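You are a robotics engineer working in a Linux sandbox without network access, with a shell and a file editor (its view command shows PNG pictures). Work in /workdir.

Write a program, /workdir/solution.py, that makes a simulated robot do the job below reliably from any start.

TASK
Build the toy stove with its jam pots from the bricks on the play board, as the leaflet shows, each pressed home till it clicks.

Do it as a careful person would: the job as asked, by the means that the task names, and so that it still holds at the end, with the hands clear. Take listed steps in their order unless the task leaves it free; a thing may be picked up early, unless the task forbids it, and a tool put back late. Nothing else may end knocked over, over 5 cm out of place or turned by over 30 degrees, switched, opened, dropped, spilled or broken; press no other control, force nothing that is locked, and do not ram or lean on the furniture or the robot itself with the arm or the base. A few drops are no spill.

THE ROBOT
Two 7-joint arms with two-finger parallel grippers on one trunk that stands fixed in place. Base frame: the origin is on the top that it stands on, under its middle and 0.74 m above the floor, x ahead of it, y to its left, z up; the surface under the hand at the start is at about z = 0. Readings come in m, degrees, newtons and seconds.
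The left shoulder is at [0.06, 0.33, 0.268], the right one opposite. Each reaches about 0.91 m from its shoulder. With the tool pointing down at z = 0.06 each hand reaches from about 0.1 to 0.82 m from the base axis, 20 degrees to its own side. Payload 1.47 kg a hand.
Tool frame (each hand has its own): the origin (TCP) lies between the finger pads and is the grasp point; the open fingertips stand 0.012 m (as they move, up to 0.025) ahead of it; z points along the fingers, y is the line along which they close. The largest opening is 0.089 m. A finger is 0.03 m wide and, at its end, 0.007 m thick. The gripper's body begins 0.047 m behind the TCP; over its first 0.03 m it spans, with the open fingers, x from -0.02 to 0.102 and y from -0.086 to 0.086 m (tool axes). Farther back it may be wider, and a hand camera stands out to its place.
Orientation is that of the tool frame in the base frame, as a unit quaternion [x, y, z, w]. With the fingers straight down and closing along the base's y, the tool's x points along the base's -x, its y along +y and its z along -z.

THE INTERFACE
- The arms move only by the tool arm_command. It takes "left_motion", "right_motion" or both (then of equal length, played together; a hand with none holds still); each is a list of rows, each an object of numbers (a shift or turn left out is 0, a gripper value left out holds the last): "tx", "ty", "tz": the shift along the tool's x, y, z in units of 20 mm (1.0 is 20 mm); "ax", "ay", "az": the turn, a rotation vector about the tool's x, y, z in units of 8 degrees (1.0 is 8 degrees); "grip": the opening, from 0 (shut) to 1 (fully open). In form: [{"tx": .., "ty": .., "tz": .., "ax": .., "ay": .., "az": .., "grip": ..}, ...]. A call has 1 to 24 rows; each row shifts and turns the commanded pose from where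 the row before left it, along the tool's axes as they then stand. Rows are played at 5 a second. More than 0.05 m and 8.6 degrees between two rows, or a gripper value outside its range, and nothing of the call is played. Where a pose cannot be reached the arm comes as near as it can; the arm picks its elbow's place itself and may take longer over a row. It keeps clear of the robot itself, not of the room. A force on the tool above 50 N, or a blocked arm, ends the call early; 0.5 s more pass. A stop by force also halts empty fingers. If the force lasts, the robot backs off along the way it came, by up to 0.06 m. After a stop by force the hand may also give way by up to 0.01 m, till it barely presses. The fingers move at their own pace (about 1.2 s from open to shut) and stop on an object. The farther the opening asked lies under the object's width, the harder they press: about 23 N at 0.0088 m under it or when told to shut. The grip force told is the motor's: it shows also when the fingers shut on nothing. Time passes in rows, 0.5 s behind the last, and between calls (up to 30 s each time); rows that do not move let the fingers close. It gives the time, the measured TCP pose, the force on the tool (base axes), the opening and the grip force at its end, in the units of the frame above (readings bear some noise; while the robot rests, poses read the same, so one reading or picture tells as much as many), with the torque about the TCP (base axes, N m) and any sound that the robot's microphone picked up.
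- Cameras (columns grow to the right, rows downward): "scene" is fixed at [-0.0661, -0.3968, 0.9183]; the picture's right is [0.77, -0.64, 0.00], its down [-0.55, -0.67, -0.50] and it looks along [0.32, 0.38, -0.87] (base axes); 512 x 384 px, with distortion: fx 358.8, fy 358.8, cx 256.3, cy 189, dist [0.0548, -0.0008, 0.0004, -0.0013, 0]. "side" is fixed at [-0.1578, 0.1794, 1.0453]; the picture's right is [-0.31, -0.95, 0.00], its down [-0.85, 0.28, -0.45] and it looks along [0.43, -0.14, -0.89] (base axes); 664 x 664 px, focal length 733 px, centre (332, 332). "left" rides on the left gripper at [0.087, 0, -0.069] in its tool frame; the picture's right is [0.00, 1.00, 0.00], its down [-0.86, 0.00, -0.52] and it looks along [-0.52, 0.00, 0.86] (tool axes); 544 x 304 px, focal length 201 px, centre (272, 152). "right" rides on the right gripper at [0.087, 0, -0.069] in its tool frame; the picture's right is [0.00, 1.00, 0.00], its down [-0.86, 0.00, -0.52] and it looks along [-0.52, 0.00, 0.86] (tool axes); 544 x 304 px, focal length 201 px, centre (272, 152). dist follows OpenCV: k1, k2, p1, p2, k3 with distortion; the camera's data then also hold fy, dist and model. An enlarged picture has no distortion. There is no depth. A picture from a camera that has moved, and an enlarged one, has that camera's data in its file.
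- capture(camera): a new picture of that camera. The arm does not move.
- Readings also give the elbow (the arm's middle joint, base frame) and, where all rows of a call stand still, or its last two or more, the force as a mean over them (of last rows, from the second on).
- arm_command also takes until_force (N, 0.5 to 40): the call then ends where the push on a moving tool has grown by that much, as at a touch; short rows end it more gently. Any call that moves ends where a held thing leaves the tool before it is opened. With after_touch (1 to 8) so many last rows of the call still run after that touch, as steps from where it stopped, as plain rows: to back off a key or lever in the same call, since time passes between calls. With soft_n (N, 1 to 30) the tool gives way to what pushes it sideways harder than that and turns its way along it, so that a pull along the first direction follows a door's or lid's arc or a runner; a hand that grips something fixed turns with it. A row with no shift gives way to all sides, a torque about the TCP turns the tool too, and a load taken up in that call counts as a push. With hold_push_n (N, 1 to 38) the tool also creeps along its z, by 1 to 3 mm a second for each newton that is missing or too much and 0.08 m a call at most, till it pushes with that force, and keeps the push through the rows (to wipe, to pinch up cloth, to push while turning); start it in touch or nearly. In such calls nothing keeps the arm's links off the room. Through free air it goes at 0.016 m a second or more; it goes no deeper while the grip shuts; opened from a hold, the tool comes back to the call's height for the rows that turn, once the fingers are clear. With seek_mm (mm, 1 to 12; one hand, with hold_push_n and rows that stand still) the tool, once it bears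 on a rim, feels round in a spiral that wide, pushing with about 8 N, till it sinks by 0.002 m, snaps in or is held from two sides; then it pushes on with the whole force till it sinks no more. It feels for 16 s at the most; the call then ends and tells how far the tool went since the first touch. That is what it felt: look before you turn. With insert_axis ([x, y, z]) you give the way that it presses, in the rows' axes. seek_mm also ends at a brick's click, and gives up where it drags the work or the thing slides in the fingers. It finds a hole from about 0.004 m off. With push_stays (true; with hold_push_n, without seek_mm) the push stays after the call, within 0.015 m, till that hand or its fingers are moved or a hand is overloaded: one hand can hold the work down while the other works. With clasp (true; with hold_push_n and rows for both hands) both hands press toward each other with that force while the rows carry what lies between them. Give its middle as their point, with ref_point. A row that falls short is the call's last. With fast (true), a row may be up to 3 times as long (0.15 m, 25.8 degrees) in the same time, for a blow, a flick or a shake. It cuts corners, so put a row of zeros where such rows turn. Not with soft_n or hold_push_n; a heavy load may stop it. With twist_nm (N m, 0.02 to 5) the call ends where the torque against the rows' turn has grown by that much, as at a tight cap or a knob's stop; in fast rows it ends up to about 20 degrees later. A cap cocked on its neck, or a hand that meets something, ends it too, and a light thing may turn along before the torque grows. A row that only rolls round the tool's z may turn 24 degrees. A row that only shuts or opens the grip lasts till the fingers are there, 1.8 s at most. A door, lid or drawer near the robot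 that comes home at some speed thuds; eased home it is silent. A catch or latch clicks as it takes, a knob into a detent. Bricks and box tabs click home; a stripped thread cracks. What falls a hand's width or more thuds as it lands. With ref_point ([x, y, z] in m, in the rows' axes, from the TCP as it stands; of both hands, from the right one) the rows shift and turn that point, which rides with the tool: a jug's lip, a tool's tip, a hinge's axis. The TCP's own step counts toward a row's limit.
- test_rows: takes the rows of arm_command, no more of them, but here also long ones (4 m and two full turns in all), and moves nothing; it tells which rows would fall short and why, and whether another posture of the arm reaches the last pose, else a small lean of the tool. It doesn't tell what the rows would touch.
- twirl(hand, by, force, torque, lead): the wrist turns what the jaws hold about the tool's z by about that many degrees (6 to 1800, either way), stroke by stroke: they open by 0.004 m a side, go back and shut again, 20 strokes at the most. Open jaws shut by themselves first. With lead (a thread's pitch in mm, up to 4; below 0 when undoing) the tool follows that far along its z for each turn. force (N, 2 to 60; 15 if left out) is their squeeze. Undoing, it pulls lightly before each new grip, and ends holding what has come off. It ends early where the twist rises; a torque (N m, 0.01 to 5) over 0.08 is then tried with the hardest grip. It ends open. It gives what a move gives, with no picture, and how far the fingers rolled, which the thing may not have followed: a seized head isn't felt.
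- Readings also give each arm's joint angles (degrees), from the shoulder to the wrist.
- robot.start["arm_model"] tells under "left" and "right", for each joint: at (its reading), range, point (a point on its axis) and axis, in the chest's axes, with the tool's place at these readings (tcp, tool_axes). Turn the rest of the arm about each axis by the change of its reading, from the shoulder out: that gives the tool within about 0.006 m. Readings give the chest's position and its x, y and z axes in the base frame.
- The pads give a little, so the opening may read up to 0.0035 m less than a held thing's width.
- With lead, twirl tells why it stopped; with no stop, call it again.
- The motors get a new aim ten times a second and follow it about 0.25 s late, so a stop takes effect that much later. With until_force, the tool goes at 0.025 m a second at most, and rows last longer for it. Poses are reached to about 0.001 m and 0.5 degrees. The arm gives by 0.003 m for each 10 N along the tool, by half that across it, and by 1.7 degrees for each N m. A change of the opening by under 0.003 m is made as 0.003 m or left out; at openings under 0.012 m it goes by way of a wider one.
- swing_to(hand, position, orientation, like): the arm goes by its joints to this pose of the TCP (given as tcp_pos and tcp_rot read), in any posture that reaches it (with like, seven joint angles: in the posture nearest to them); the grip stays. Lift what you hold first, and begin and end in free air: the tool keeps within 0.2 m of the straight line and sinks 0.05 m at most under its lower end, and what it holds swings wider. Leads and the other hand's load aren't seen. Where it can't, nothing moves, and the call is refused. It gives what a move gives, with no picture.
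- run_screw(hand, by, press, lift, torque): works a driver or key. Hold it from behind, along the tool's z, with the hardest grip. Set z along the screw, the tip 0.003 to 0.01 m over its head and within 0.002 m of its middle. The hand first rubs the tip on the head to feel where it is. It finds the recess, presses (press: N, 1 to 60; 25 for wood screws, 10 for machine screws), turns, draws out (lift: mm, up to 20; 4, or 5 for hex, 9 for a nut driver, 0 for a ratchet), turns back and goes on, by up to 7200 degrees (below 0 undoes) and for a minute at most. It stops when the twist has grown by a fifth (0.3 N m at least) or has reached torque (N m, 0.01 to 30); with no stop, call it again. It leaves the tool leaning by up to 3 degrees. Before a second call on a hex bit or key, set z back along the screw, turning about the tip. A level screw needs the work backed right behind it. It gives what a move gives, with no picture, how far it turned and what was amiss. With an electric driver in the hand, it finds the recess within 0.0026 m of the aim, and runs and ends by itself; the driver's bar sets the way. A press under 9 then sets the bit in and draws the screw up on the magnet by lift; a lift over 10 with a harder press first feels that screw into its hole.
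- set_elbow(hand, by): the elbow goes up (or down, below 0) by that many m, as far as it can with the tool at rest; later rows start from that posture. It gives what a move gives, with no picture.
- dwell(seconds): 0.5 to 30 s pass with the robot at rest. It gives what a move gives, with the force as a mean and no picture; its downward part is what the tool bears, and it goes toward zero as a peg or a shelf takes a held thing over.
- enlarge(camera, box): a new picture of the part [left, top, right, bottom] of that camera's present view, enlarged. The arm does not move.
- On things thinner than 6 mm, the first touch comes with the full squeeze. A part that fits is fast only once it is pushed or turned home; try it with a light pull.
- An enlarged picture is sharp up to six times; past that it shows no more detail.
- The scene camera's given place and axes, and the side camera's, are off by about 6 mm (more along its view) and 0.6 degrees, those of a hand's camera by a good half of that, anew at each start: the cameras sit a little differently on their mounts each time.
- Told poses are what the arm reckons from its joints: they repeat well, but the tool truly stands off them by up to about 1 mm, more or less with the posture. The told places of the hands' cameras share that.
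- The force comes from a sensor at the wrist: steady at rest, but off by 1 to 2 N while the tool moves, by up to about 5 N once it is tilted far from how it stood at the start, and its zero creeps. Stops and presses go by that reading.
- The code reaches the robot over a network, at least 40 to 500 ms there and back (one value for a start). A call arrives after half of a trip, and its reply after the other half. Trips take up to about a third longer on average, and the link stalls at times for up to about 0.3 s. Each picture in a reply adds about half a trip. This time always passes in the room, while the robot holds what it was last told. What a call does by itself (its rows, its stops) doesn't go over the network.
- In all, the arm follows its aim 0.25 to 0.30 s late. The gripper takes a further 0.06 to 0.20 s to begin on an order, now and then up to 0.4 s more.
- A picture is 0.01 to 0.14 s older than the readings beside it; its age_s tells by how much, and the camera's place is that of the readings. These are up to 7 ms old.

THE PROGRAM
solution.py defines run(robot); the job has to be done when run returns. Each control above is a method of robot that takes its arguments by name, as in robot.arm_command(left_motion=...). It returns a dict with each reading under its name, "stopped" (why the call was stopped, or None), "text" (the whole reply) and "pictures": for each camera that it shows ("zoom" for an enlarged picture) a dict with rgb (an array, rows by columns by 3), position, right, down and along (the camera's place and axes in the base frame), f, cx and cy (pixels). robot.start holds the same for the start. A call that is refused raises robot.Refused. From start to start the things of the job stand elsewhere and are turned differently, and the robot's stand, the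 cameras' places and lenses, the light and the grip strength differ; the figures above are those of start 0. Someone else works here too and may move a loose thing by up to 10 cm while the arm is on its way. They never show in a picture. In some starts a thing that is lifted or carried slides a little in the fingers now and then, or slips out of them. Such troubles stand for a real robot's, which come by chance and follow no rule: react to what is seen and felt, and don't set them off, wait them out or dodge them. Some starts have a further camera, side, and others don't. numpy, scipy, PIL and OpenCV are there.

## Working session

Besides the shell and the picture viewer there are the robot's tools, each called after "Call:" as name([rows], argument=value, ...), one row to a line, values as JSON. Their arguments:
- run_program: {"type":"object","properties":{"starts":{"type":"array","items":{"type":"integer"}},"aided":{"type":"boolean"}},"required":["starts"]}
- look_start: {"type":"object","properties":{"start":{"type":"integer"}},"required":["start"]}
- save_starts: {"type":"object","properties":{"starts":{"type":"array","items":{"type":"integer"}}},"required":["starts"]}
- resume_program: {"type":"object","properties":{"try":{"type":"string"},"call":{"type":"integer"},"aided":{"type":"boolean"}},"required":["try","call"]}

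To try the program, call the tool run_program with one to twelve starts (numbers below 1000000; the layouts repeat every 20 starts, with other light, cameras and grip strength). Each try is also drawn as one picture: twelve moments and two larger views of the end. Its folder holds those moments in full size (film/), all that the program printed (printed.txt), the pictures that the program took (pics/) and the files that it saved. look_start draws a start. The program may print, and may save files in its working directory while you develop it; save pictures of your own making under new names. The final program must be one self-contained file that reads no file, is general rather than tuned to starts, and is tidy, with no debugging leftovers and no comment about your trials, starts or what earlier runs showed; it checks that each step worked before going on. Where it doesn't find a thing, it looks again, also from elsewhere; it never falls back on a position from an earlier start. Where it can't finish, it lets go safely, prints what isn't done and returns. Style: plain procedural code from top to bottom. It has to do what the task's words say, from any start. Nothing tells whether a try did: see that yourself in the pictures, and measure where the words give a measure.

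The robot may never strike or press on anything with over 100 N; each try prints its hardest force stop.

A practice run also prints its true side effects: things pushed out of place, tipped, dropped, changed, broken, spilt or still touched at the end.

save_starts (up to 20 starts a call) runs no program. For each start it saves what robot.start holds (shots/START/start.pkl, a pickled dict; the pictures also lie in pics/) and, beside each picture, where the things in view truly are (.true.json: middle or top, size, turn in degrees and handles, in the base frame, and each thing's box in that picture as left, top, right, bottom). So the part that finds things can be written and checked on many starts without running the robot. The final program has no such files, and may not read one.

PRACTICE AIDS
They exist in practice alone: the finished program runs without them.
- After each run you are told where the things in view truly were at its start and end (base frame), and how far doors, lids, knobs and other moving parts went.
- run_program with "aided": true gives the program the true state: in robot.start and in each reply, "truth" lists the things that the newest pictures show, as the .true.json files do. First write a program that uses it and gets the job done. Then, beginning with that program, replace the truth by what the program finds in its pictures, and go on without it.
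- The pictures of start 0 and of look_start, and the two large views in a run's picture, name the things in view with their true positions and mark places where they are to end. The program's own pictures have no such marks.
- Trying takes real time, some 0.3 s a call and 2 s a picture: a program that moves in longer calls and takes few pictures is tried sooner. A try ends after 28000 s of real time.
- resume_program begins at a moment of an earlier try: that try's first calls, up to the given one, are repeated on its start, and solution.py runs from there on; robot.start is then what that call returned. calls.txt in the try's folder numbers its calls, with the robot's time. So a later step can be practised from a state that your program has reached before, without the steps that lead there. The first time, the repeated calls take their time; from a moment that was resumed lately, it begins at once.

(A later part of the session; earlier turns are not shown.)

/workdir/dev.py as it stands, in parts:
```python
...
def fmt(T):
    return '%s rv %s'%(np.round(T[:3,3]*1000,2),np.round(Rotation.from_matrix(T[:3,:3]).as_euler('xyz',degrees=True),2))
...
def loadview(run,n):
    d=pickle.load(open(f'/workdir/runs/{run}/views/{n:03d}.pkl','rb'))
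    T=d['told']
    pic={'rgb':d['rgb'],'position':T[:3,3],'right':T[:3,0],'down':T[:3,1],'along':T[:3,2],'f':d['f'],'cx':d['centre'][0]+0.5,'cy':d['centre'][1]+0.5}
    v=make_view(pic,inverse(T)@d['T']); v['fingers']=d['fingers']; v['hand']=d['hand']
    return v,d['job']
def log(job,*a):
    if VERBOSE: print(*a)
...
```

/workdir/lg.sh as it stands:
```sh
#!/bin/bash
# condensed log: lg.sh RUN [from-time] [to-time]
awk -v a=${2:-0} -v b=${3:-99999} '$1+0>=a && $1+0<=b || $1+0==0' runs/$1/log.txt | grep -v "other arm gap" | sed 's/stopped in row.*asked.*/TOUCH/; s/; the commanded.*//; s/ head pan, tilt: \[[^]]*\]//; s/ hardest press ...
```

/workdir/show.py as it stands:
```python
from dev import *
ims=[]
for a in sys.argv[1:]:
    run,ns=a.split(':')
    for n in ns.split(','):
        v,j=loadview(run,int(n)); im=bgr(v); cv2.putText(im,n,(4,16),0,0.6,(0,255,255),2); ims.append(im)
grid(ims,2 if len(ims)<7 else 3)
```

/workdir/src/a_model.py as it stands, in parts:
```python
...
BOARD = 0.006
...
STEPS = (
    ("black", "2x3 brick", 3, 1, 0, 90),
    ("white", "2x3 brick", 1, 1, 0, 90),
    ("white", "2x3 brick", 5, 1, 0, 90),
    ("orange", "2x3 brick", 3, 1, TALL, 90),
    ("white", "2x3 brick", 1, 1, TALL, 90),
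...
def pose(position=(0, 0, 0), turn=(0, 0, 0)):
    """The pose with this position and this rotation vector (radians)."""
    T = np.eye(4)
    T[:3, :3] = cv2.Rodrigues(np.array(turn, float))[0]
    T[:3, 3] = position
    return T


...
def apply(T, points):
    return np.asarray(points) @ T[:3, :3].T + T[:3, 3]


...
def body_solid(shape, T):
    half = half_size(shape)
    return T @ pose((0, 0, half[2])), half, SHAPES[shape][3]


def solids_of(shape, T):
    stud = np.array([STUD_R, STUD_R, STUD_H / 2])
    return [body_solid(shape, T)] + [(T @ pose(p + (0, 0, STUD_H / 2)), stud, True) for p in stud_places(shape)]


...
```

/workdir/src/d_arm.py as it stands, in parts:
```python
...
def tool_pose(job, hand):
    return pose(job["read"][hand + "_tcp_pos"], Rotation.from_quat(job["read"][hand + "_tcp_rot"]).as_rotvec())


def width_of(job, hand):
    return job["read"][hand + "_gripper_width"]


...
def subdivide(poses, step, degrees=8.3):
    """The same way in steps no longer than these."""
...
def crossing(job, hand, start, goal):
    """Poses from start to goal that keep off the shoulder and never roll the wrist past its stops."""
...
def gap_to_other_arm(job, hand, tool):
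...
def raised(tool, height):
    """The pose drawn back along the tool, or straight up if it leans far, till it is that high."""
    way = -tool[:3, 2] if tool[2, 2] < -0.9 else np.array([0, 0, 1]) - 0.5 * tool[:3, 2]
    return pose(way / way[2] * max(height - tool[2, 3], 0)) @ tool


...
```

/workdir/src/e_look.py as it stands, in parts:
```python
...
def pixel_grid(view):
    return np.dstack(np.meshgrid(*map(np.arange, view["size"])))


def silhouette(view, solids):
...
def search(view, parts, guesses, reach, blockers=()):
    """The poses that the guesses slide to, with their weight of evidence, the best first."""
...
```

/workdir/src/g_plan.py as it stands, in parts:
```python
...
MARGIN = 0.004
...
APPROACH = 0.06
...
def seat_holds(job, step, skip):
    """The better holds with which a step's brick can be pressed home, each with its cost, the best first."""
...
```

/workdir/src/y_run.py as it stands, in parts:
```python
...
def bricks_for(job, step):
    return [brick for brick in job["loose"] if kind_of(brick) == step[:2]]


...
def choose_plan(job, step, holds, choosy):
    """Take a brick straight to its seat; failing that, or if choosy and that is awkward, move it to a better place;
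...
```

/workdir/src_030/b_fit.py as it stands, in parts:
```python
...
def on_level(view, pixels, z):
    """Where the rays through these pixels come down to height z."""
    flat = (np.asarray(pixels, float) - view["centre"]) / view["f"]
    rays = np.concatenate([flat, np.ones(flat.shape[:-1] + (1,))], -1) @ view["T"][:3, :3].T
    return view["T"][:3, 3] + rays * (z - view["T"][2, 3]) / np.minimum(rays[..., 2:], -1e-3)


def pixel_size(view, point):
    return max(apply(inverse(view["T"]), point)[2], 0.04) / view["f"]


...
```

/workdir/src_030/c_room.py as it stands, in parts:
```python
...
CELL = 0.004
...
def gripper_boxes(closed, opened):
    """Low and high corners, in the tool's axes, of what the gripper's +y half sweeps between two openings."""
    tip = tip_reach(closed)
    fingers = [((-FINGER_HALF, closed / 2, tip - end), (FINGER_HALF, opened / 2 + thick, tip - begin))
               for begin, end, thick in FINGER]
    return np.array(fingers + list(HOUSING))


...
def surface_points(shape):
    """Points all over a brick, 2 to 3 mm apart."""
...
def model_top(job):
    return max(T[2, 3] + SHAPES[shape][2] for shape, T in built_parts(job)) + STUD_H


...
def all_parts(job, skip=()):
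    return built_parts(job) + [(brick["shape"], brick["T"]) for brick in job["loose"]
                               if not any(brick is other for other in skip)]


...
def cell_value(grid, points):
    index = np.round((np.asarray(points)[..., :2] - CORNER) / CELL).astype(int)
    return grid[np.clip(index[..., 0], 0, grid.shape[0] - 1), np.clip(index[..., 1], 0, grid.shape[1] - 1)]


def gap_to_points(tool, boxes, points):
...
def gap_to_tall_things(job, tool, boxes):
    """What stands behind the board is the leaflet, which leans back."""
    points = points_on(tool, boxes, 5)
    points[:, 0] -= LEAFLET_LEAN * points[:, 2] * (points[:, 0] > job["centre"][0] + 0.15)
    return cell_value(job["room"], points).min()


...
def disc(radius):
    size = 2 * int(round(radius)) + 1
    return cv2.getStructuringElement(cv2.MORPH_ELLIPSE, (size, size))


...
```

```bash
cd /workdir; W=230 ./lg.sh 033_start43 1380 1480 | head -90
```

```text
1380.3 > r 3 [260. 125.5 168.4] yaw -119.1 lean 1.0 F [-1.6, 0.4, 0.2] w 39.7 0
1380.3 picture 184 right zoom 2.0
1380.3 plate [275.6 158.4 5.7] [ -0.1 -0.1 -89.6] q 0.67 outline 0.000
1380.3 proud [ 0. 0. -0.2] [-0.9 0.2 0. ] q 0.66
1380.3 STEP 16 ('red', 'small round brick', 7, 0, 0, 0)
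1380.3 plan left direct red cost 3.40 tool [489.8 477.8 38.9] [180. 0. 132.9] H [-7.5 -0. 32.9] [180. -0. 135.]
1386.2 > r 11 [ 297.9 -164.1 250.4] yaw -147.6 lean 0.2 F [-1.5, 0.5, 0.3] w 39.7 0
1386.2 elbow [-0.05 -0.409 0.533] off 0.002 room 0.376
1390.5 > l 17 [489.4 477.9 98.5] yaw -47.0 lean 0.1 F [0.0, -0.4, 0.2] w 23.6 0
1390.5 elbow [0.149 0.357 0.551] off 0.003 room 0.364
1390.5 picture 185 left zoom 4.4
1390.5 found red small round brick [495.8 472.5 6. ] [0. 0. 1.6] raw z 5.8 m 0.85 [ 1.26 1.63 -0.59 -2.79]
1390.5 again [0.8 0.2 0. ] [0. 0. 3.7]
1392.0 > l 2 [491.3 477.2 78.7] yaw -47.1 lean 0.3 F [-0.2, -0.3, 0.2] w 23.6 0
1394.7 > l 10 {'until_force': 6} [490.5 477.8 39.4] yaw -47.1 lean 0.3 F [0.1, 0.0, 0.1] w 23.6 0
1396.0 > l 1 [490.4 477.8 39.4] yaw -47.1 lean 0.3 F [0.1, 0.0, 0.3] w 15.5 28
1397.0 > l 2 [490.9 478.6 69.2] yaw -47.1 lean 0.3 F [-0.2, -0.2, 0.0] w 15.5 27
1402.7 > l 24 [328.2 237.8 156.5] yaw 152.6 lean 0.5 F [0.0, 0.0, 0.1] w 15.5 28
1406.4 > l 15 [231.4 95.9 160.8] yaw 45.8 lean 0.1 F [0.0, 0.0, 0.3] w 15.5 28
1406.4 elbow [0.005 0.425 0.545] off 0.011 room 0.296
1406.4 picture 186 left zoom 4.2
1406.4 hold [ 1.4 -1. -3.1] [ 0.1 1.3 -0. ] q 0.83 H [-9. 0.6 36.5] [-179.6 -1.5 134.9]
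1406.4 picture 187 left zoom 2.5
1406.4 plate [273.9 159.1 5.9] [ -0.5 -0.3 -89.5] q 0.74 outline 0.000
1408.8 > l 2 [226.3 92.8 156.2] yaw 45.4 lean 1.5 F [-0.3, -0.2, 0.4] w 15.5 28
1414.3 > l 24 {'until_force': 6} [226.7 92.8 57.4] yaw 45.4 lean 1.5 F [-0.1, -0.1, 0.0] w 15.5 28
1414.3 picture 188 left zoom 2.1
1414.3 hold [ 1. 0.4 -0. ] [ 1.3 -1.2 0.1] q 0.68 H [-9.4 1.6 36.6] [-178.3 -0.2 134.9]
1414.3 plate [274.2 159.5 5.9] [ -0.4 -0.1 -89.4] q 0.75 outline 0.000
1414.3 hover [ 1.5 -2.5 8.4] [ 0.9 -1.3 179.9]
1416.0 > l 2 [228.1 96.2 54.5] yaw 45.5 lean 1.4 F [0.0, -0.1, 0.4] w 15.5 28
1417.1 > l 2 [226.8 92.9 54.3] yaw 45.4 lean 1.4 F [-0.1, 0.0, 0.2] w 15.5 27
1418.2 > l 2 [228.8 94.8 55.3] yaw 45.9 lean 0.9 F [-0.2, -0.3, 0.1] w 15.5 28
1419.2 > l 2 [226.4 93.9 54.1] yaw 45.4 lean 1.4 F [0.0, 0.0, 0.4] w 15.5 28
1420.3 > l 2 [228.7 95.6 54. ] yaw 45.4 lean 1.4 F [-0.1, -0.1, 0.0] w 15.5 28
1420.3 before [ 0.3 -0.3 5. ] [-0.1 -0.1 -0.2]
1421.9 > l 7 {'until_force': 4} [228.8 95.1 51.9] yaw 45.4 lean 1.4 F [-0.2, -0.1, 0.4] w 15.5 28 TOUCH
1423.6 > l 5 {'hold_push_n': 13} [229.5 93.9 50.9] yaw 45.8 lean 1.8 F [0.3, -0.6, 10.5] w 15.5 28
1425.3 > l 5 {'hold_push_n': 18} [229.7 93.7 50.5] yaw 45.8 lean 1.7 F [-1.1, 0.2, 18.3] w 15.5 28
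1426.9 > l 5 {'hold_push_n': 22} [229.4 93.9 48.6] yaw 45.8 lean 1.8 F [0.8, 0.5, 19.3] w 15.5 28
1428.6 > l 5 {'hold_push_n': 26} [229.6 93.8 45.5] yaw 45.8 lean 2.0 F [-0.3, 2.0, 24.9] w 15.5 28
1430.3 > l 5 {'hold_push_n': 17} [229.5 94. 45.6] yaw 45.8 lean 1.9 F [0.9, 0.6, 17.4] w 15.5 27
1432.0 > l 5 {'hold_push_n': 9} [228.2 95.3 45.5] yaw 45.6 lean 1.6 F [0.6, -0.9, 8.1] w 15.5 28
1433.1 > l 2 [228.3 95.3 45.6] yaw 45.7 lean 1.2 F [-0.7, 0.1, 3.2] w 15.5 28
1433.1 after False [ 0.1 0.2 -3.5] [ 0.2 -0.1 0.1]
1433.1 picture 189 left zoom 2.0
1433.1 hold [ 0.5 -1.1 4.3] [ 2.1 2.6 -0. ] q 0.65 H [-10.7 1.1 32.3] [-176.2 -2.9 134.9]
1433.1 plate [274.5 159.3 5.8] [ -0.3 -0.1 -89.3] q 0.76 outline 0.000
1433.1 sits [-1. 0.6 1.1] [ 2.7 2.7 -179.9]
1434.9 > l 1 [228.1 95.8 44.3] yaw 45.7 lean 1.3 F [-0.2, 0.2, 0.1] w 23.6 0
1436.2 > l 3 [227.9 95.8 94.1] yaw 45.7 lean 1.3 F [0.0, -0.1, -0.1] w 23.6 0
1436.2 picture 190 left zoom 2.2
1436.2 plate [274.3 159.1 6.2] [ -0.5 -0.2 -89.4] q 0.76 outline 0.000
1436.2 proud [-0. -0. 0.4] [-0.3 -0.3 0. ] q 0.28
1438.7 > l 5 [235. 102.1 166.6] yaw 30.3 lean 0.1 F [-0.1, -0.1, 0.1] w 70.4 0
1438.7 elbow [0.007 0.434 0.542] off 0.021 room 0.287
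1438.7 picture 191 left zoom 2.5
1438.7 plate [274.2 159. 5.8] [ -0.5 -0.1 -89.4] q 0.75 outline 0.122
1438.7 plate [274.2 142.7 6.1] [ -0.5 -0.2 -89.5] q 0.33 outline 0.626
1438.7 plate [274. 174.9 5.9] [ -0.4 -0.1 -89.4] q 0.37 outline 0.611
1438.7 picture 192 left zoom 3.0
1438.7 plate [274.1 158.9 5.8] [ -0.6 -0.3 -89.4] q 0.75 outline 0.000
1438.7 proud [-0. -0. 2.6] [ 0.8 0.1 -0. ] q 0.30
1444.5 > l 5 [235.1 102.9 166.4] yaw 59.9 lean 0.3 F [-0.2, 0.0, 0.1] w 70.4 0
1444.5 elbow [-0.008 0.423 0.543] off 0.003 room 0.298
1444.5 picture 193 left zoom 2.5
1444.5 plate [274. 159. 6.] [ -0.3 -0.1 -89.5] q 0.73 outline 0.120
1444.5 plate [274.1 142.9 6.2] [ -0.4 -0.1 -89.5] q 0.32 outline 0.605
1444.5 plate [257.6 158.7 6.4] [ -0.6 -0.2 -89.3] q 0.23 outline 0.766
1444.5 picture 194 left zoom 3.0
1444.5 plate [274. 158.9 5.9] [ -0.4 -0.4 -89.4] q 0.75 outline 0.000
1444.5 proud [ 0. 0.2 -2.7] [ 3.5 -0.9 -0. ] q 0.29
1450.2 > l 5 [234.9 102.9 166.1] yaw 89.8 lean 0.4 F [-0.2, -0.3, 0.0] w 70.4 0
1450.2 elbow [-0.023 0.414 0.541] off 0.014 room 0.307
1450.2 picture 195 left zoom 2.5
1450.2 plate [274.1 159.2 6.4] [ -0.4 -0.1 -89.4] q 0.74 outline 0.082
1450.2 plate [274.2 142.9 6.6] [ -0.3 -0. -89.4] q 0.42 outline 0.525
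1450.2 plate [274.1 126.2 7.2] [ 0.8 -0.4 -90.6] q 0.36 outline 0.519
1450.2 picture 196 left zoom 3.0
1450.2 plate [274. 159.2 6.2] [ -0.4 -0.2 -89.4] q 0.73 outline 0.000
1450.2 proud [-0. -0. 1.6] [ 0.8 -0.5 -0. ] q 0.15
1450.2 picture 197 left zoom 5.5
1450.2 doubt m0.37 q0.52
1450.2 identify [235. 103. 26.] | small round brick m0.89 q0.90 h0.00 o0.05 t18 | small round brick m0.30 q0.53 h0.00 o0.56 t173 | small round brick m-1.29 q0.57 h0.00 o0.41 t4
1450.2 found red small round brick [234.6 102.7 16.2] [ 16.7 -8. -33.7] raw z 16.2 m 0.89 [ 1.37 1.55 -0.61 -2.15]
1450.2 plan left direct red cost 3.54 tool [218.7 93.6 47.4] [ 178.6 18.4 -152.8] H [-7.5 -0. 35.4] [ 180. 0. -120.]
1450.2 no way to [202.5 83.6 104.3] [ 178.6 18.4 -152.8]
1450.2 picture 198 left zoom 3.0
1450.2 plate [274. 159.2 6.3] [ -0.4 -0.2 -89.4] q 0.74 outline 0.000
1450.2 proud [-0. -0. 1.5] [ 0.6 -0. -0. ] q 0.15
```

```bash
cd /workdir; python3 show.py 033_start43:186,188,189,190,192,197; ls runs/033_start43; cat runs/033_start43/printed.txt
```

```text
calls.txt
film
film.png
job.pkl
job01.pkl
job02.pkl
job03.pkl
job04.pkl
job05.pkl
job06.pkl
job07.pkl
job08.pkl
job09.pkl
job10.pkl
job11.pkl
job12.pkl
job13.pkl
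job14.pkl
job15.pkl
job16.pkl
log.txt
pics
printed.txt
solution.py
views
Not built in: red small round brick
```

View /workdir/v/a.png

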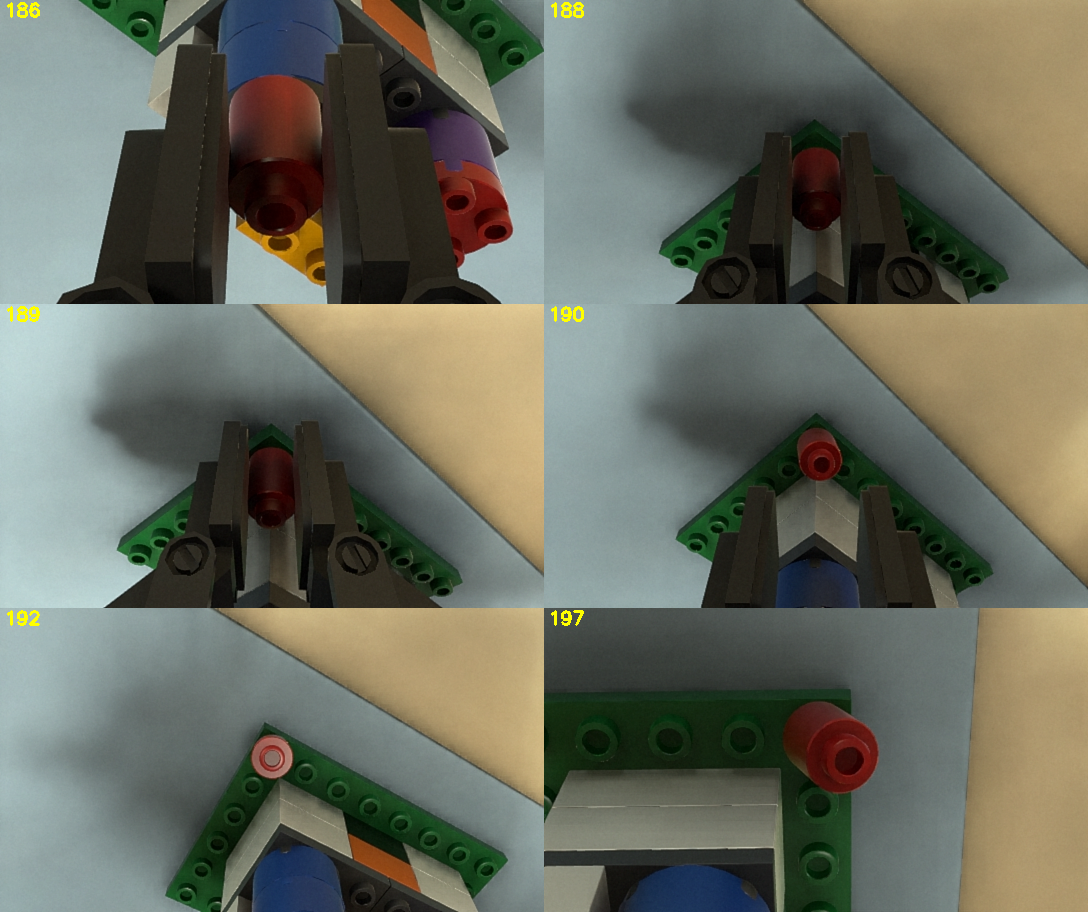

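```bash
cd /workdir; cat > t3.py <<'E'
import re,os,glob,numpy as np
from scipy.spatial.transform import Rotation as R
rows={}
for run in sorted(os.listdir('runs')):
    if run[:3] not in('028','029','030','031','033') or not os.path.exists(f'runs/{run}/log.txt'): continue
    step=None;hand=None;k=0
    for l in open(f'runs/{run}/log.txt'):
        m=re.search(r"STEP \d+ \('\w+', '([^']+)'",l)
        if m: step=m[1]
        m=re.search(r" plan (\w+) ",l)
        if m: hand=m[1];k=0
        m=re.search(r"hold \[.*q ([\d.]+) H \[([^\]]*)\] \[([^\]]*)\]",l)
        if m:
            k+=1
            p=np.array(m[2].split(),float); e=np.array(m[3].split(),float)
            M=R.from_euler('xyz',e,degrees=True).as_matrix()
            h={'2x3 brick':19.2,'3x3 plate':6.4,'1x6 brick':19.2,'1x2 brick':19.2,'round brick':19.2,'round plate':6.4,'small round brick':19.2}[step]
            mid=p+M[:,2]*h/2
            rows.setdefault((run,hand),[]).append((step,k,float(m[1]),mid[1],np.degrees(M[1,2]),p[1]))
out={}
for key,r in rows.items():
    good=[x for x in r if x[2]>0.6 and abs(x[4])<10]
    if len(good)<6: continue
    y0=np.median([x[3] for x in good]); r0=np.median([x[4] for x in good])
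    print(key,'y0 %.2f roll0 %.2f'%(y0,r0),len(good))
    for x in good: out.setdefault((x[0],min(x[1],3)),[]).append((x[3]-y0,x[4]-r0,x[2]))
for k in sorted(out):
    a=np.array(out[k]); print(k,len(a),'y sd %.2f max %.2f  roll sd %.2f max %.2f q %.2f'%(np.sqrt((a[:,0]**2).mean()),abs(a[:,0]).max(),np.sqrt((a[:,1]**2).mean()),abs(a[:,1]).max(),a[:,2].mean()))
E
python3 t3.py | tail -45
cat > t4.py <<'E'
from dev import *
J=pickle.load(open('runs/033_start43/job16.pkl','rb'))
v,j=loadview('033_start43',198); job=dict(J,**j); job['tried']=[]
step=STEPS[15]
bricks=bricks_for(job,step); print([fmt(b['T']) for b in bricks])
holds=seat_holds(job,step,bricks)
plan=choose_plan(job,step,holds,False)
hand=plan['hand']; goal=plan['tool']@pose((0,0,-APPROACH)); print(hand,fmt(goal), fmt(tool_pose(job,hand)))
start=tool_pose(job,hand); w=plan['hold']['width']+2*MARGIN
boxes=gripper_boxes(min(w,width_of(job,hand)),max(w,width_of(job,hand)))
for height in np.linspace(max(0.09, model_top(job) + 0.045), 0.22, 4):
    up,over=raised(start,height),raised(goal,height)
    way=[start,up]+crossing(job,hand,up,over)+[goal]
    P=subdivide(way,0.015,10)
    pts=np.vstack([apply(T, surface_points(shape)) for shape, T in all_parts(job)])[::5]
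    print(height,'tall',[round(1000*gap_to_tall_things(job,t,boxes)) for t in P])
    print('   pts',[round(1000*gap_to_points(t,boxes,pts)) for t in P])
    print('   other',[round(1000*gap_to_other_arm(job,hand,t)) for t in P])
E
python3 t4.py; grep -A1 "plan " runs/033_start43/log.txt | tail -42 | cut -c1-170; grep -c "other arm gap" runs/033_start43/log.txt
```

```text
('031_start26', 'right') y0 -0.15 roll0 -0.10 11
('031_start28', 'left') y0 0.17 roll0 -0.04 17
('031_start28', 'right') y0 0.09 roll0 -0.17 31
('031_start32', 'right') y0 -0.21 roll0 -0.10 22
('031_start32', 'left') y0 0.46 roll0 -0.20 18
('031_start33', 'left') y0 0.01 roll0 0.02 28
('031_start33', 'right') y0 0.48 roll0 -0.10 15
('031_start35', 'left') y0 0.33 roll0 0.01 21
('031_start35', 'right') y0 -0.18 roll0 0.20 25
('031_start36', 'left') y0 -0.01 roll0 0.14 23
('031_start36', 'right') y0 0.19 roll0 -0.23 13
('031_start40', 'left') y0 -0.16 roll0 0.09 24
('031_start40', 'right') y0 0.51 roll0 -0.00 17
('031_start51', 'left') y0 -0.27 roll0 0.10 30
('033_start33', 'left') y0 -0.02 roll0 -0.10 31
('033_start33', 'right') y0 0.27 roll0 -0.60 9
('033_start35', 'left') y0 0.37 roll0 0.20 21
('033_start35', 'right') y0 -0.02 roll0 0.20 12
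('033_start41', 'left') y0 0.56 roll0 0.10 19
('033_start41', 'right') y0 0.42 roll0 0.20 13
('033_start42', 'left') y0 -0.62 roll0 0.04 12
('033_start43', 'left') y0 0.56 roll0 -0.10 27
('033_start43', 'right') y0 0.12 roll0 0.30 13
('033_start44', 'left') y0 -0.05 roll0 0.09 26
('033_start44', 'right') y0 0.13 roll0 0.05 10
('1x2 brick', 1) 25 y sd 0.37 max 0.80  roll sd 0.56 max 1.47 q 0.83
('1x2 brick', 2) 24 y sd 0.33 max 0.94  roll sd 0.70 max 2.24 q 0.77
('1x2 brick', 3) 1 y sd 0.39 max 0.39  roll sd 0.06 max 0.06 q 0.64
('1x6 brick', 1) 27 y sd 0.28 max 0.70  roll sd 0.61 max 1.90 q 0.80
('1x6 brick', 2) 27 y sd 0.31 max 0.69  roll sd 0.62 max 2.20 q 0.80
('2x3 brick', 1) 178 y sd 0.28 max 1.03  roll sd 0.41 max 2.90 q 0.80
('2x3 brick', 2) 170 y sd 0.25 max 1.03  roll sd 0.48 max 3.37 q 0.77
('2x3 brick', 3) 1 y sd 0.03 max 0.03  roll sd 0.37 max 0.37 q 0.80
('3x3 plate', 1) 47 y sd 0.21 max 0.61  roll sd 0.26 max 0.69 q 0.81
('3x3 plate', 2) 47 y sd 0.27 max 0.61  roll sd 0.27 max 0.60 q 0.79
('3x3 plate', 3) 24 y sd 0.19 max 0.40  roll sd 0.70 max 2.36 q 0.76
('round brick', 1) 78 y sd 0.37 max 0.87  roll sd 0.48 max 2.09 q 0.79
('round brick', 2) 70 y sd 0.40 max 0.86  roll sd 0.51 max 2.04 q 0.73
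('round brick', 3) 8 y sd 0.33 max 0.42  roll sd 0.05 max 0.14 q 0.82
('round plate', 1) 54 y sd 0.32 max 0.91  roll sd 0.97 max 2.76 q 0.83
('round plate', 2) 52 y sd 0.36 max 0.88  roll sd 1.06 max 2.93 q 0.73
('round plate', 3) 3 y sd 0.35 max 0.58  roll sd 0.41 max 0.50 q 0.68
('small round brick', 1) 25 y sd 0.25 max 0.68  roll sd 0.49 max 1.57 q 0.81
('small round brick', 2) 24 y sd 0.37 max 0.86  roll sd 0.64 max 1.57 q 0.73
('small round brick', 3) 2 y sd 0.31 max 0.43  roll sd 0.89 max 1.14 q 0.63
['[234.61 102.7   16.21] rv [ 16.74  -7.97 -33.72]']
left [202.48  83.62 104.34] rv [ 178.64   18.44 -152.76] [234.9 102.9 166.1] rv [179.92  -0.41 -90.16]
0.15125 tall [119, 119, 113, 93, 72, 48, 32, 13, 0, 0, 0, 0, 4, 8]
   pts [20, 20, 20, 20, 20, 20, 20, 20, 20, 20, 20, 20, 20, 20]
   other [63, 63, 65, 73, 87, 101, 103, 103, 104, 103, 110, 113, 113, 113]
0.17416666666666666 tall [119, 119, 113, 93, 69, 48, 24, 9, 0, 0, 0, 0, 0, 4, 8]
   pts [20, 20, 20, 20, 20, 20, 20, 20, 20, 20, 20, 20, 20, 20, 20]
   other [63, 62, 63, 71, 85, 101, 97, 93, 93, 92, 99, 106, 113, 113, 113]
0.19708333333333333 tall [119, 119, 119, 119, 113, 88, 69, 45, 20, 0, 0, 0, 0, 0, 0, 0, 0, 4, 8]
   pts [20, 20, 20, 20, 20, 20, 20, 20, 20, 20, 20, 20, 20, 20, 20, 20, 20, 20, 20]
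   other [63, 62, 62, 62, 62, 70, 84, 96, 88, 84, 85, 83, 88, 94, 100, 107, 113, 113, 113]
0.22 tall [119, 119, 119, 119, 119, 108, 88, 65, 41, 18, 0, 0, 0, 0, 0, 0, 0, 0, 0, 0, 4, 8]
   pts [20, 20, 20, 20, 20, 20, 20, 20, 20, 20, 20, 20, 20, 20, 20, 20, 20, 20, 20, 20, 20, 20]
   other [63, 62, 62, 62, 62, 62, 70, 84, 90, 82, 78, 79, 78, 81, 84, 89, 95, 101, 108, 113, 113, 113]
--
1380.3 plan left direct red cost 3.40 tool [489.8 477.8  38.9] [180.    0.  132.9] H [-7.5 -0.  32.9] [180.  -0. 135.]
1386.2     > r 11  [ 297.9 -164.1  250.4] yaw -147.6 lean 0.2 F [-1.5, 0.5, 0.3] w 39.7 0 [ 36 -37  -1 146   0  71   3] head pan, tilt: [18.3, 64.7]
--
1450.2 plan left direct red cost 3.54 tool [218.7  93.6  47.4] [ 178.6   18.4 -152.8] H [-7.5 -0.  35.4] [ 180.    0. -120.]
1450.2   no way to [202.5  83.6 104.3] [ 178.6   18.4 -152.8]
--
1478.6 plan right direct red cost 5.66 tool [218.   95.4  47.6] [ 173.8   17.4 -168.5] H [-7.5 -0.  35.4] [-180.    0. -135.]
1491.0     > l 19  [298.4 502.7 249.9] yaw -144.3 lean 0.1 F [0.1, -0.3, -0.2] w 70.4 0 [-14 -38 -18 145 -11  72  11] head pan, tilt: [18.3, 64.7]
--
1513.2 plan left direct red cost 7.77 tool [221.1  91.3  46.5] [-174.4   17.3 -131.9] H [-7.5  0.  35.4] [180.   0. -45.]
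1526.1     > r 11  [ 298.  -164.8  250.5] yaw -147.7 lean 0.3 F [-1.6, 0.9, -0.1] w 69.8 0 [ 55 -39 -17 146 -11  73  13] head pan, tilt: [18.3, 64.7]
--
1547.2 plan right direct red cost 10.11 tool [219.8  92.8  46.4] [-179.2   18.2 -147.6] H [-7.5  0.  35.4] [180.   0. -60.]
1560.0     > l 19  [299.3 502.3 250.8] yaw -144.3 lean 0.2 F [0.1, 0.0, 0.0] w 70.4 0 [-23 -37 -10 145  -6  71   6] head pan, tilt: [18.3, 64.7]
--
1581.3 plan left direct red cost 12.37 tool [224.3  89.5  47. ] [-166.7   12.7 -102.8] H [-7.5  0.  35.4] [180.   0. -15.]
1594.0     > r 11  [ 297.6 -164.2  250.9] yaw -148.0 lean 0.2 F [-1.1, 0.8, 0.2] w 69.8 0 [ 60 -40 -20 145 -14  73  16] head pan, tilt: [18.3, 64.7]
--
1617.3 plan left direct red cost 16.79 tool [218.   97.2  47.7] [170.1  15.3 177.4] H [-7.5  0.  35.4] [-180.    0.  -90.]
1617.3   no way to [201.9  87.7 104.7] [170.1  15.3 177.4]
--
1638.7 plan right RELAY red cost 7.97 tool [222.5  95.5  46. ] [-179.3  -18.2   28.6] H [ 4.  -0.  32.9] [180.   0. 120.]
1654.0     > l 19  [298.1 502.6 250.5] yaw -144.0 lean 0.2 F [-0.1, -0.3, -0.3] w 70.4 0 [ -8 -40 -22 145 -14  73  14] head pan, tilt: [18.3, 64.7]
--
1676.5 plan right RELAY red cost 9.86 tool [221.9  90.2  46.4] [171.7 -16.2  58.2] H [ 8.  -0.  35.4] [180.   0. 150.]
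1676.5   no way to [205.8  80.6 103.4] [171.7 -16.2  58.2]
--
1710.5 plan right direct red cost 22.58 tool [221.5  90.9  46.3] [-173.6   17.1 -128.8] H [-7.5 -0.  35.4] [180.   0. -45.]
1710.5   no way to [205.3  81.4 103.3] [-173.6   17.1 -128.8]
--
1739.5 plan right direct red cost 27.52 tool [218.6  98.1  46.7] [168.4  14.3 170.2] H [-7.5  0.  35.4] [-180.    0. -105.]
1739.5   no way to [202.2  88.7 103.7] [168.4  14.3 170.2]
--
1768.5 plan left RELAY red cost 11.03 tool [223.5  94.7  44.8] [177.9 -18.2  36.5] H [ 4.  -0.  32.9] [180.   0. 120.]
1781.0     > r 11  [ 297.6 -164.4  249.5] yaw -147.7 lean 0.4 F [-1.2, 0.6, -0.2] w 69.8 0 [ 45 -38  -9 146  -5  72   8] head pan, tilt: [18.3, 64.7]
--
1803.6 plan left RELAY red cost 14.14 tool [217.5  96.3  46.4] [-172.2  -16.7    5.5] H [ 8.   0.  35.4] [180.   0.  90.]
1803.6   no way to [201.3  86.6 103.4] [-172.2  -16.7    5.5]
--
1833.2 plan left RELAY red cost 16.09 tool [223.6  94.6  47.8] [-170.9    3.9 -119.3] H [-10.1   0.   34.1] [-173.9  -10.4  -30.6]
1847.7     > l 18  [213.3  95.5 107.7] yaw 60.4 lean 10.1 F [-0.2, -0.1, -0.3] w 23.6 0 [ 68 -31  -8 168 -20  39 -43] head pan, tilt: [18.3, 64.7]
0
```

```bash
cd /workdir; cat > t5.py <<'E'
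import pickle,numpy as np,cv2
out=pickle.load(open('/tmp/t2.pkl','rb'))
def old(a): return (np.abs(a[:,0])<0.2)&(a[:,1]>-1.15)
def new(a): return (a[:,0]>-0.2)&(a[:,0]<0.2+0.28*np.clip(-a[:,1],0,0.6))&(a[:,1]>-1.15)
ims=[]
for cls in ('board','grey','white','black'):
    A=np.vstack([np.float32(o[4]) for o in out if o[0]==cls])
    H=np.histogram2d(A[:,1],A[:,0],bins=(110,100),range=((-1.8,0.4),(-0.3,0.7)))[0][::-1]
    im=cv2.applyColorMap(np.uint8(255*np.log1p(H)/np.log1p(H.max())),cv2.COLORMAP_TURBO); im=cv2.resize(im,None,fx=4,fy=4,interpolation=0)
    for w in (0,0.2,0.4): cv2.line(im,(int((w+0.3)*400),0),(int((w+0.3)*400),440),(255,255,255),1)
    for l in (0,-0.5,-1): cv2.line(im,(0,int((0.4-l)*200)),(400,int((0.4-l)*200)),(255,255,255),1)
    cv2.putText(im,cls,(4,16),0,0.6,(0,255,255),2); ims.append(im)
cv2.imwrite('v/a.png',np.vstack([np.hstack(ims[:2]),np.hstack(ims[2:])]))
B=[(new(np.float32(o[4])).mean()-old(np.float32(o[4])).mean(),o[1],o[2],round(o[3],1)) for o in out if o[0]=='board']
print([(round(float(b[0]),2),)+b[1:] for b in sorted(B)[::-1][:15]])
for cls in ('grey','white','black'):
    G=np.array([(old(np.float32(o[4])).mean(),new(np.float32(o[4])).mean()) for o in out if o[0]==cls])
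    print(cls,len(G),(G>0.25).mean(0))
    for th in (0.5,0.7,0.8,0.9):
        G=np.array([(old(np.float32(o[4]))|(new(np.float32(o[4]))&(o[4][:,2]<th))).mean() for o in out if o[0]==cls])
        print('   ',th,(G>0.25).mean(),(G>0.1).mean())
for th in (0.5,0.7,0.8,0.9,1.1):
    A=np.vstack([np.float32(o[4]) for o in out if o[0]=='board']); m=new(A)&~old(A); print(th,(A[m,2]<th).mean(),m.mean())
E
python3 t5.py
```

```text
[(0.79, '030_start33', 54, 2.8), (0.75, '033_start33', 112, 1.8), (0.69, '030_start33', 70, 2.8), (0.61, '033_start33', 94, 2.8), (0.55, '030_start33', 72, 2.4), (0.49, '030_start33', 66, 2.8), (0.48, '030_start33', 16, 3.8), (0.48, '031_start33', 16, 3.9), (0.47, '030_start33', 58, 2.8), (0.47, '030_start33', 62, 2.8), (0.46, '030_start33', 52, 2.4), (0.44, '033_start33', 70, 1.9), (0.44, '031_start33', 96, 2.9), (0.44, '030_start33', 56, 2.4), (0.43, '030_start33', 68, 2.4)]
grey 156 [0.08333333 0.64102564]
    0.5 0.11538461538461539 0.3076923076923077
    0.7 0.14743589743589744 0.42948717948717946
    0.8 0.1987179487179487 0.5
    0.9 0.28205128205128205 0.5641025641025641
white 460 [0.04782609 0.1       ]
    0.5 0.05217391304347826 0.15
    0.7 0.06086956521739131 0.19130434782608696
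    0.8 0.07173913043478261 0.2
    0.9 0.08043478260869565 0.21521739130434783
black 143 [0.06993007 0.22377622]
    0.5 0.07692307692307693 0.27972027972027974
    0.7 0.08391608391608392 0.27972027972027974
    0.8 0.09090909090909091 0.2867132867132867
    0.9 0.0979020979020979 0.2867132867132867
0.5 0.8661917098445596 0.028647863516927257
0.7 0.9207469775474957 0.028647863516927257
0.8 0.9363665803108808 0.028647863516927257
0.9 0.9504965457685665 0.028647863516927257
1.1 1.0 0.028647863516927257
```

View /workdir/v/a.png

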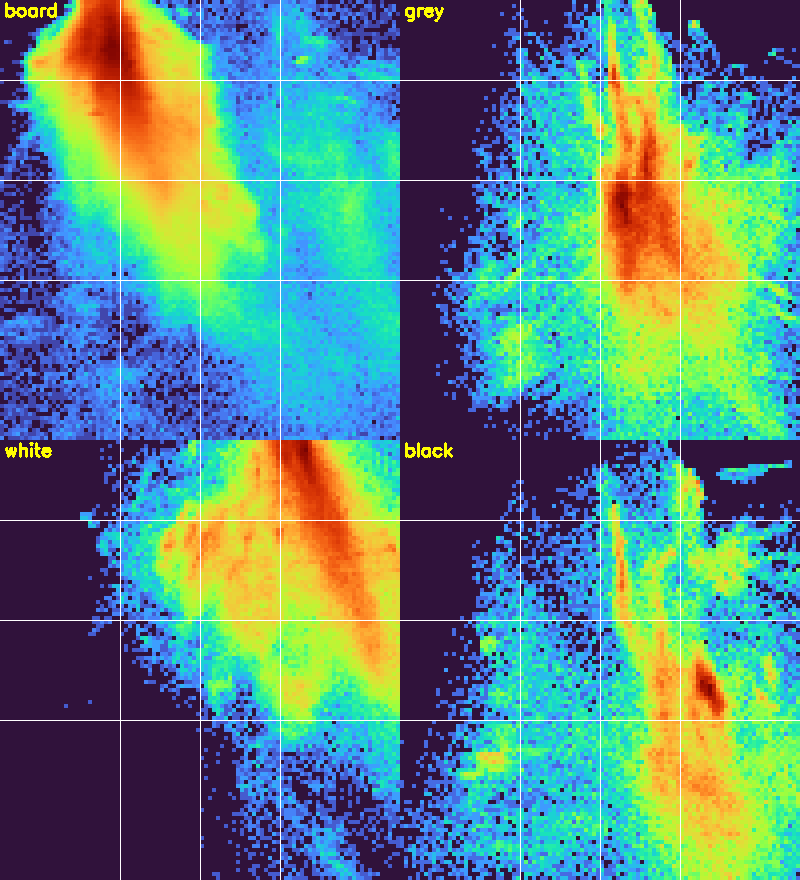

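```bash
cd /workdir; cat > t6.py <<'E'
from dev import *
import os
out=pickle.load(open('/tmp/t2.pkl','rb'))
def old(a): return (np.abs(a[:,0])<0.2)&(a[:,1]>-1.15)
def new(a): return (a[:,0]>-0.2)&(a[:,0]<0.2+0.28*np.clip(-a[:,1],0,0.6))&(a[:,1]>-1.15)
B=sorted([(new(np.float32(o[4])).mean()-old(np.float32(o[4])).mean(),o[1],o[2]) for o in out if o[0]=='board'])[::-1]
keys={(o[1],o[2]) for o in out if o[0]=='grey'}|{b[1:] for b in B[:40]}|{(o[1],o[2]) for o in out if o[0]=='board' and o[3]<1.01}
def smooth(v,th,r):
    light=v['tone'][...,2]
    detail=np.abs(light-cv2.GaussianBlur(light,(0,0),3))>th
    radius=r/pixel_size(v,on_level(v,v['size']/2,BOARD))
    core=cv2.distanceTransform(np.uint8(~detail),cv2.DIST_L2,3)>radius
    return cv2.distanceTransform(np.uint8(~core),cv2.DIST_L2,3)<radius+2
res={}
Js={}
for run,k in sorted(keys):
    if run not in Js: Js[run]=pickle.load(open(f'runs/{run}/job.pkl','rb'))
    J=Js[run]; inner=cv2.erode(J['floor'],disc(0.015/CELL))
    v,j=loadview(run,k); j=dict(J,**j)
    board,table=j['tones'][v['hand']]
    w,g,l=(v['tone']-board).transpose(2,0,1); w=w/(table[0]-board[0])
    P=on_level(v,pixel_grid(v),BOARD); size=pixel_size(v,P[150,270])
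    allp=all_parts(j)+[(b['shape'],b['T']) for b in J['loose']]
    cover=cv2.dilate(silhouette(v,[s for p in allp for s in solids_of(*p)]),disc(max(0.004/size,3)))|cv2.dilate(silhouette(v,v['fingers']),disc(12))
    b=(cell_value(inner,P)>0)&(cover==0); b[250:]=False
    o=(np.abs(w)<0.2)&(l>-1.15); n=(w>-0.2)&(w<0.2+0.28*np.clip(-l,0,0.6))&(l>-1.15)
    rules={'old':o,'new':n}
    for th in (0.03,0.05):
      for r in (0.008,):
        s=smooth(v,th,r)
        rules[f'o|n&s {th} {r}']=o|(n&s)
        rules[f'lit|n&s {th} {r}']=(o&(l>-0.4))|(n&s)
        rules[f'lit2|n&s {th} {r}']=((w>-0.2)&(w<0.2+0.15*np.clip(l+0.2,-1,0))&(l>-1.15))|(n&s)
    zoom='wide' if v['f']<203 else 'zoom'
    for name,m in rules.items():
        if b.sum()>500: res.setdefault((zoom,'board',name),[]).append(1-m[b].mean())
    for br in j['loose']:
        if br['colour']=='grey':
            mk=(cv2.erode(silhouette(v,[body_solid(br['shape'],br['T'])]),disc(max(0.002/size,1)))>0)&(silhouette(v,v['fingers'])==0); mk[250:]=False
            if mk.sum()>150 and np.median(w[mk])>0.15:
                for name,m in rules.items(): res.setdefault((zoom,'grey',name),[]).append(m[mk].mean())
for k in sorted(res):
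    a=np.array(res[k]); print(k,len(a),'mean %.3f p90 %.3f p97 %.3f'%(a.mean(),*np.percentile(a,(90,97))))
E
time python3 t6.py
```

```text
('wide', 'board', 'lit2|n&s 0.03 0.008') 89 mean 0.007 p90 0.024 p97 0.038
('wide', 'board', 'lit2|n&s 0.05 0.008') 89 mean 0.006 p90 0.021 p97 0.035
('wide', 'board', 'lit|n&s 0.03 0.008') 89 mean 0.008 p90 0.027 p97 0.046
('wide', 'board', 'lit|n&s 0.05 0.008') 89 mean 0.007 p90 0.023 p97 0.039
('wide', 'board', 'new') 89 mean 0.003 p90 0.015 p97 0.023
('wide', 'board', 'old') 89 mean 0.012 p90 0.035 p97 0.056
('wide', 'board', 'o|n&s 0.03 0.008') 89 mean 0.007 p90 0.022 p97 0.037
('wide', 'board', 'o|n&s 0.05 0.008') 89 mean 0.006 p90 0.021 p97 0.034
('wide', 'grey', 'lit2|n&s 0.03 0.008') 39 mean 0.104 p90 0.234 p97 0.295
('wide', 'grey', 'lit2|n&s 0.05 0.008') 39 mean 0.165 p90 0.381 p97 0.590
('wide', 'grey', 'lit|n&s 0.03 0.008') 39 mean 0.079 p90 0.222 p97 0.285
('wide', 'grey', 'lit|n&s 0.05 0.008') 39 mean 0.140 p90 0.363 p97 0.581
('wide', 'grey', 'new') 39 mean 0.570 p90 0.977 p97 1.000
('wide', 'grey', 'old') 39 mean 0.119 p90 0.252 p97 0.298
('wide', 'grey', 'o|n&s 0.03 0.008') 39 mean 0.134 p90 0.291 p97 0.338
('wide', 'grey', 'o|n&s 0.05 0.008') 39 mean 0.195 p90 0.411 p97 0.609
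('zoom', 'board', 'lit2|n&s 0.03 0.008') 137 mean 0.068 p90 0.225 p97 0.359
('zoom', 'board', 'lit2|n&s 0.05 0.008') 137 mean 0.062 p90 0.211 p97 0.344
('zoom', 'board', 'lit|n&s 0.03 0.008') 137 mean 0.073 p90 0.292 p97 0.394
('zoom', 'board', 'lit|n&s 0.05 0.008') 137 mean 0.063 p90 0.229 p97 0.344
('zoom', 'board', 'new') 137 mean 0.058 p90 0.208 p97 0.341
('zoom', 'board', 'old') 137 mean 0.184 p90 0.492 p97 0.793
('zoom', 'board', 'o|n&s 0.03 0.008') 137 mean 0.063 p90 0.222 p97 0.351
('zoom', 'board', 'o|n&s 0.05 0.008') 137 mean 0.060 p90 0.211 p97 0.344
('zoom', 'grey', 'lit2|n&s 0.03 0.008') 117 mean 0.043 p90 0.122 p97 0.228
('zoom', 'grey', 'lit2|n&s 0.05 0.008') 117 mean 0.043 p90 0.122 p97 0.241
('zoom', 'grey', 'lit|n&s 0.03 0.008') 117 mean 0.021 p90 0.004 p97 0.101
('zoom', 'grey', 'lit|n&s 0.05 0.008') 117 mean 0.022 p90 0.005 p97 0.101
('zoom', 'grey', 'new') 117 mean 0.404 p90 0.828 p97 0.906
('zoom', 'grey', 'old') 117 mean 0.052 p90 0.128 p97 0.352
('zoom', 'grey', 'o|n&s 0.03 0.008') 117 mean 0.063 p90 0.183 p97 0.369
('zoom', 'grey', 'o|n&s 0.05 0.008') 117 mean 0.063 p90 0.200 p97 0.369
real	0m17.066s
user	0m16.363s
sys	0m0.636s
```

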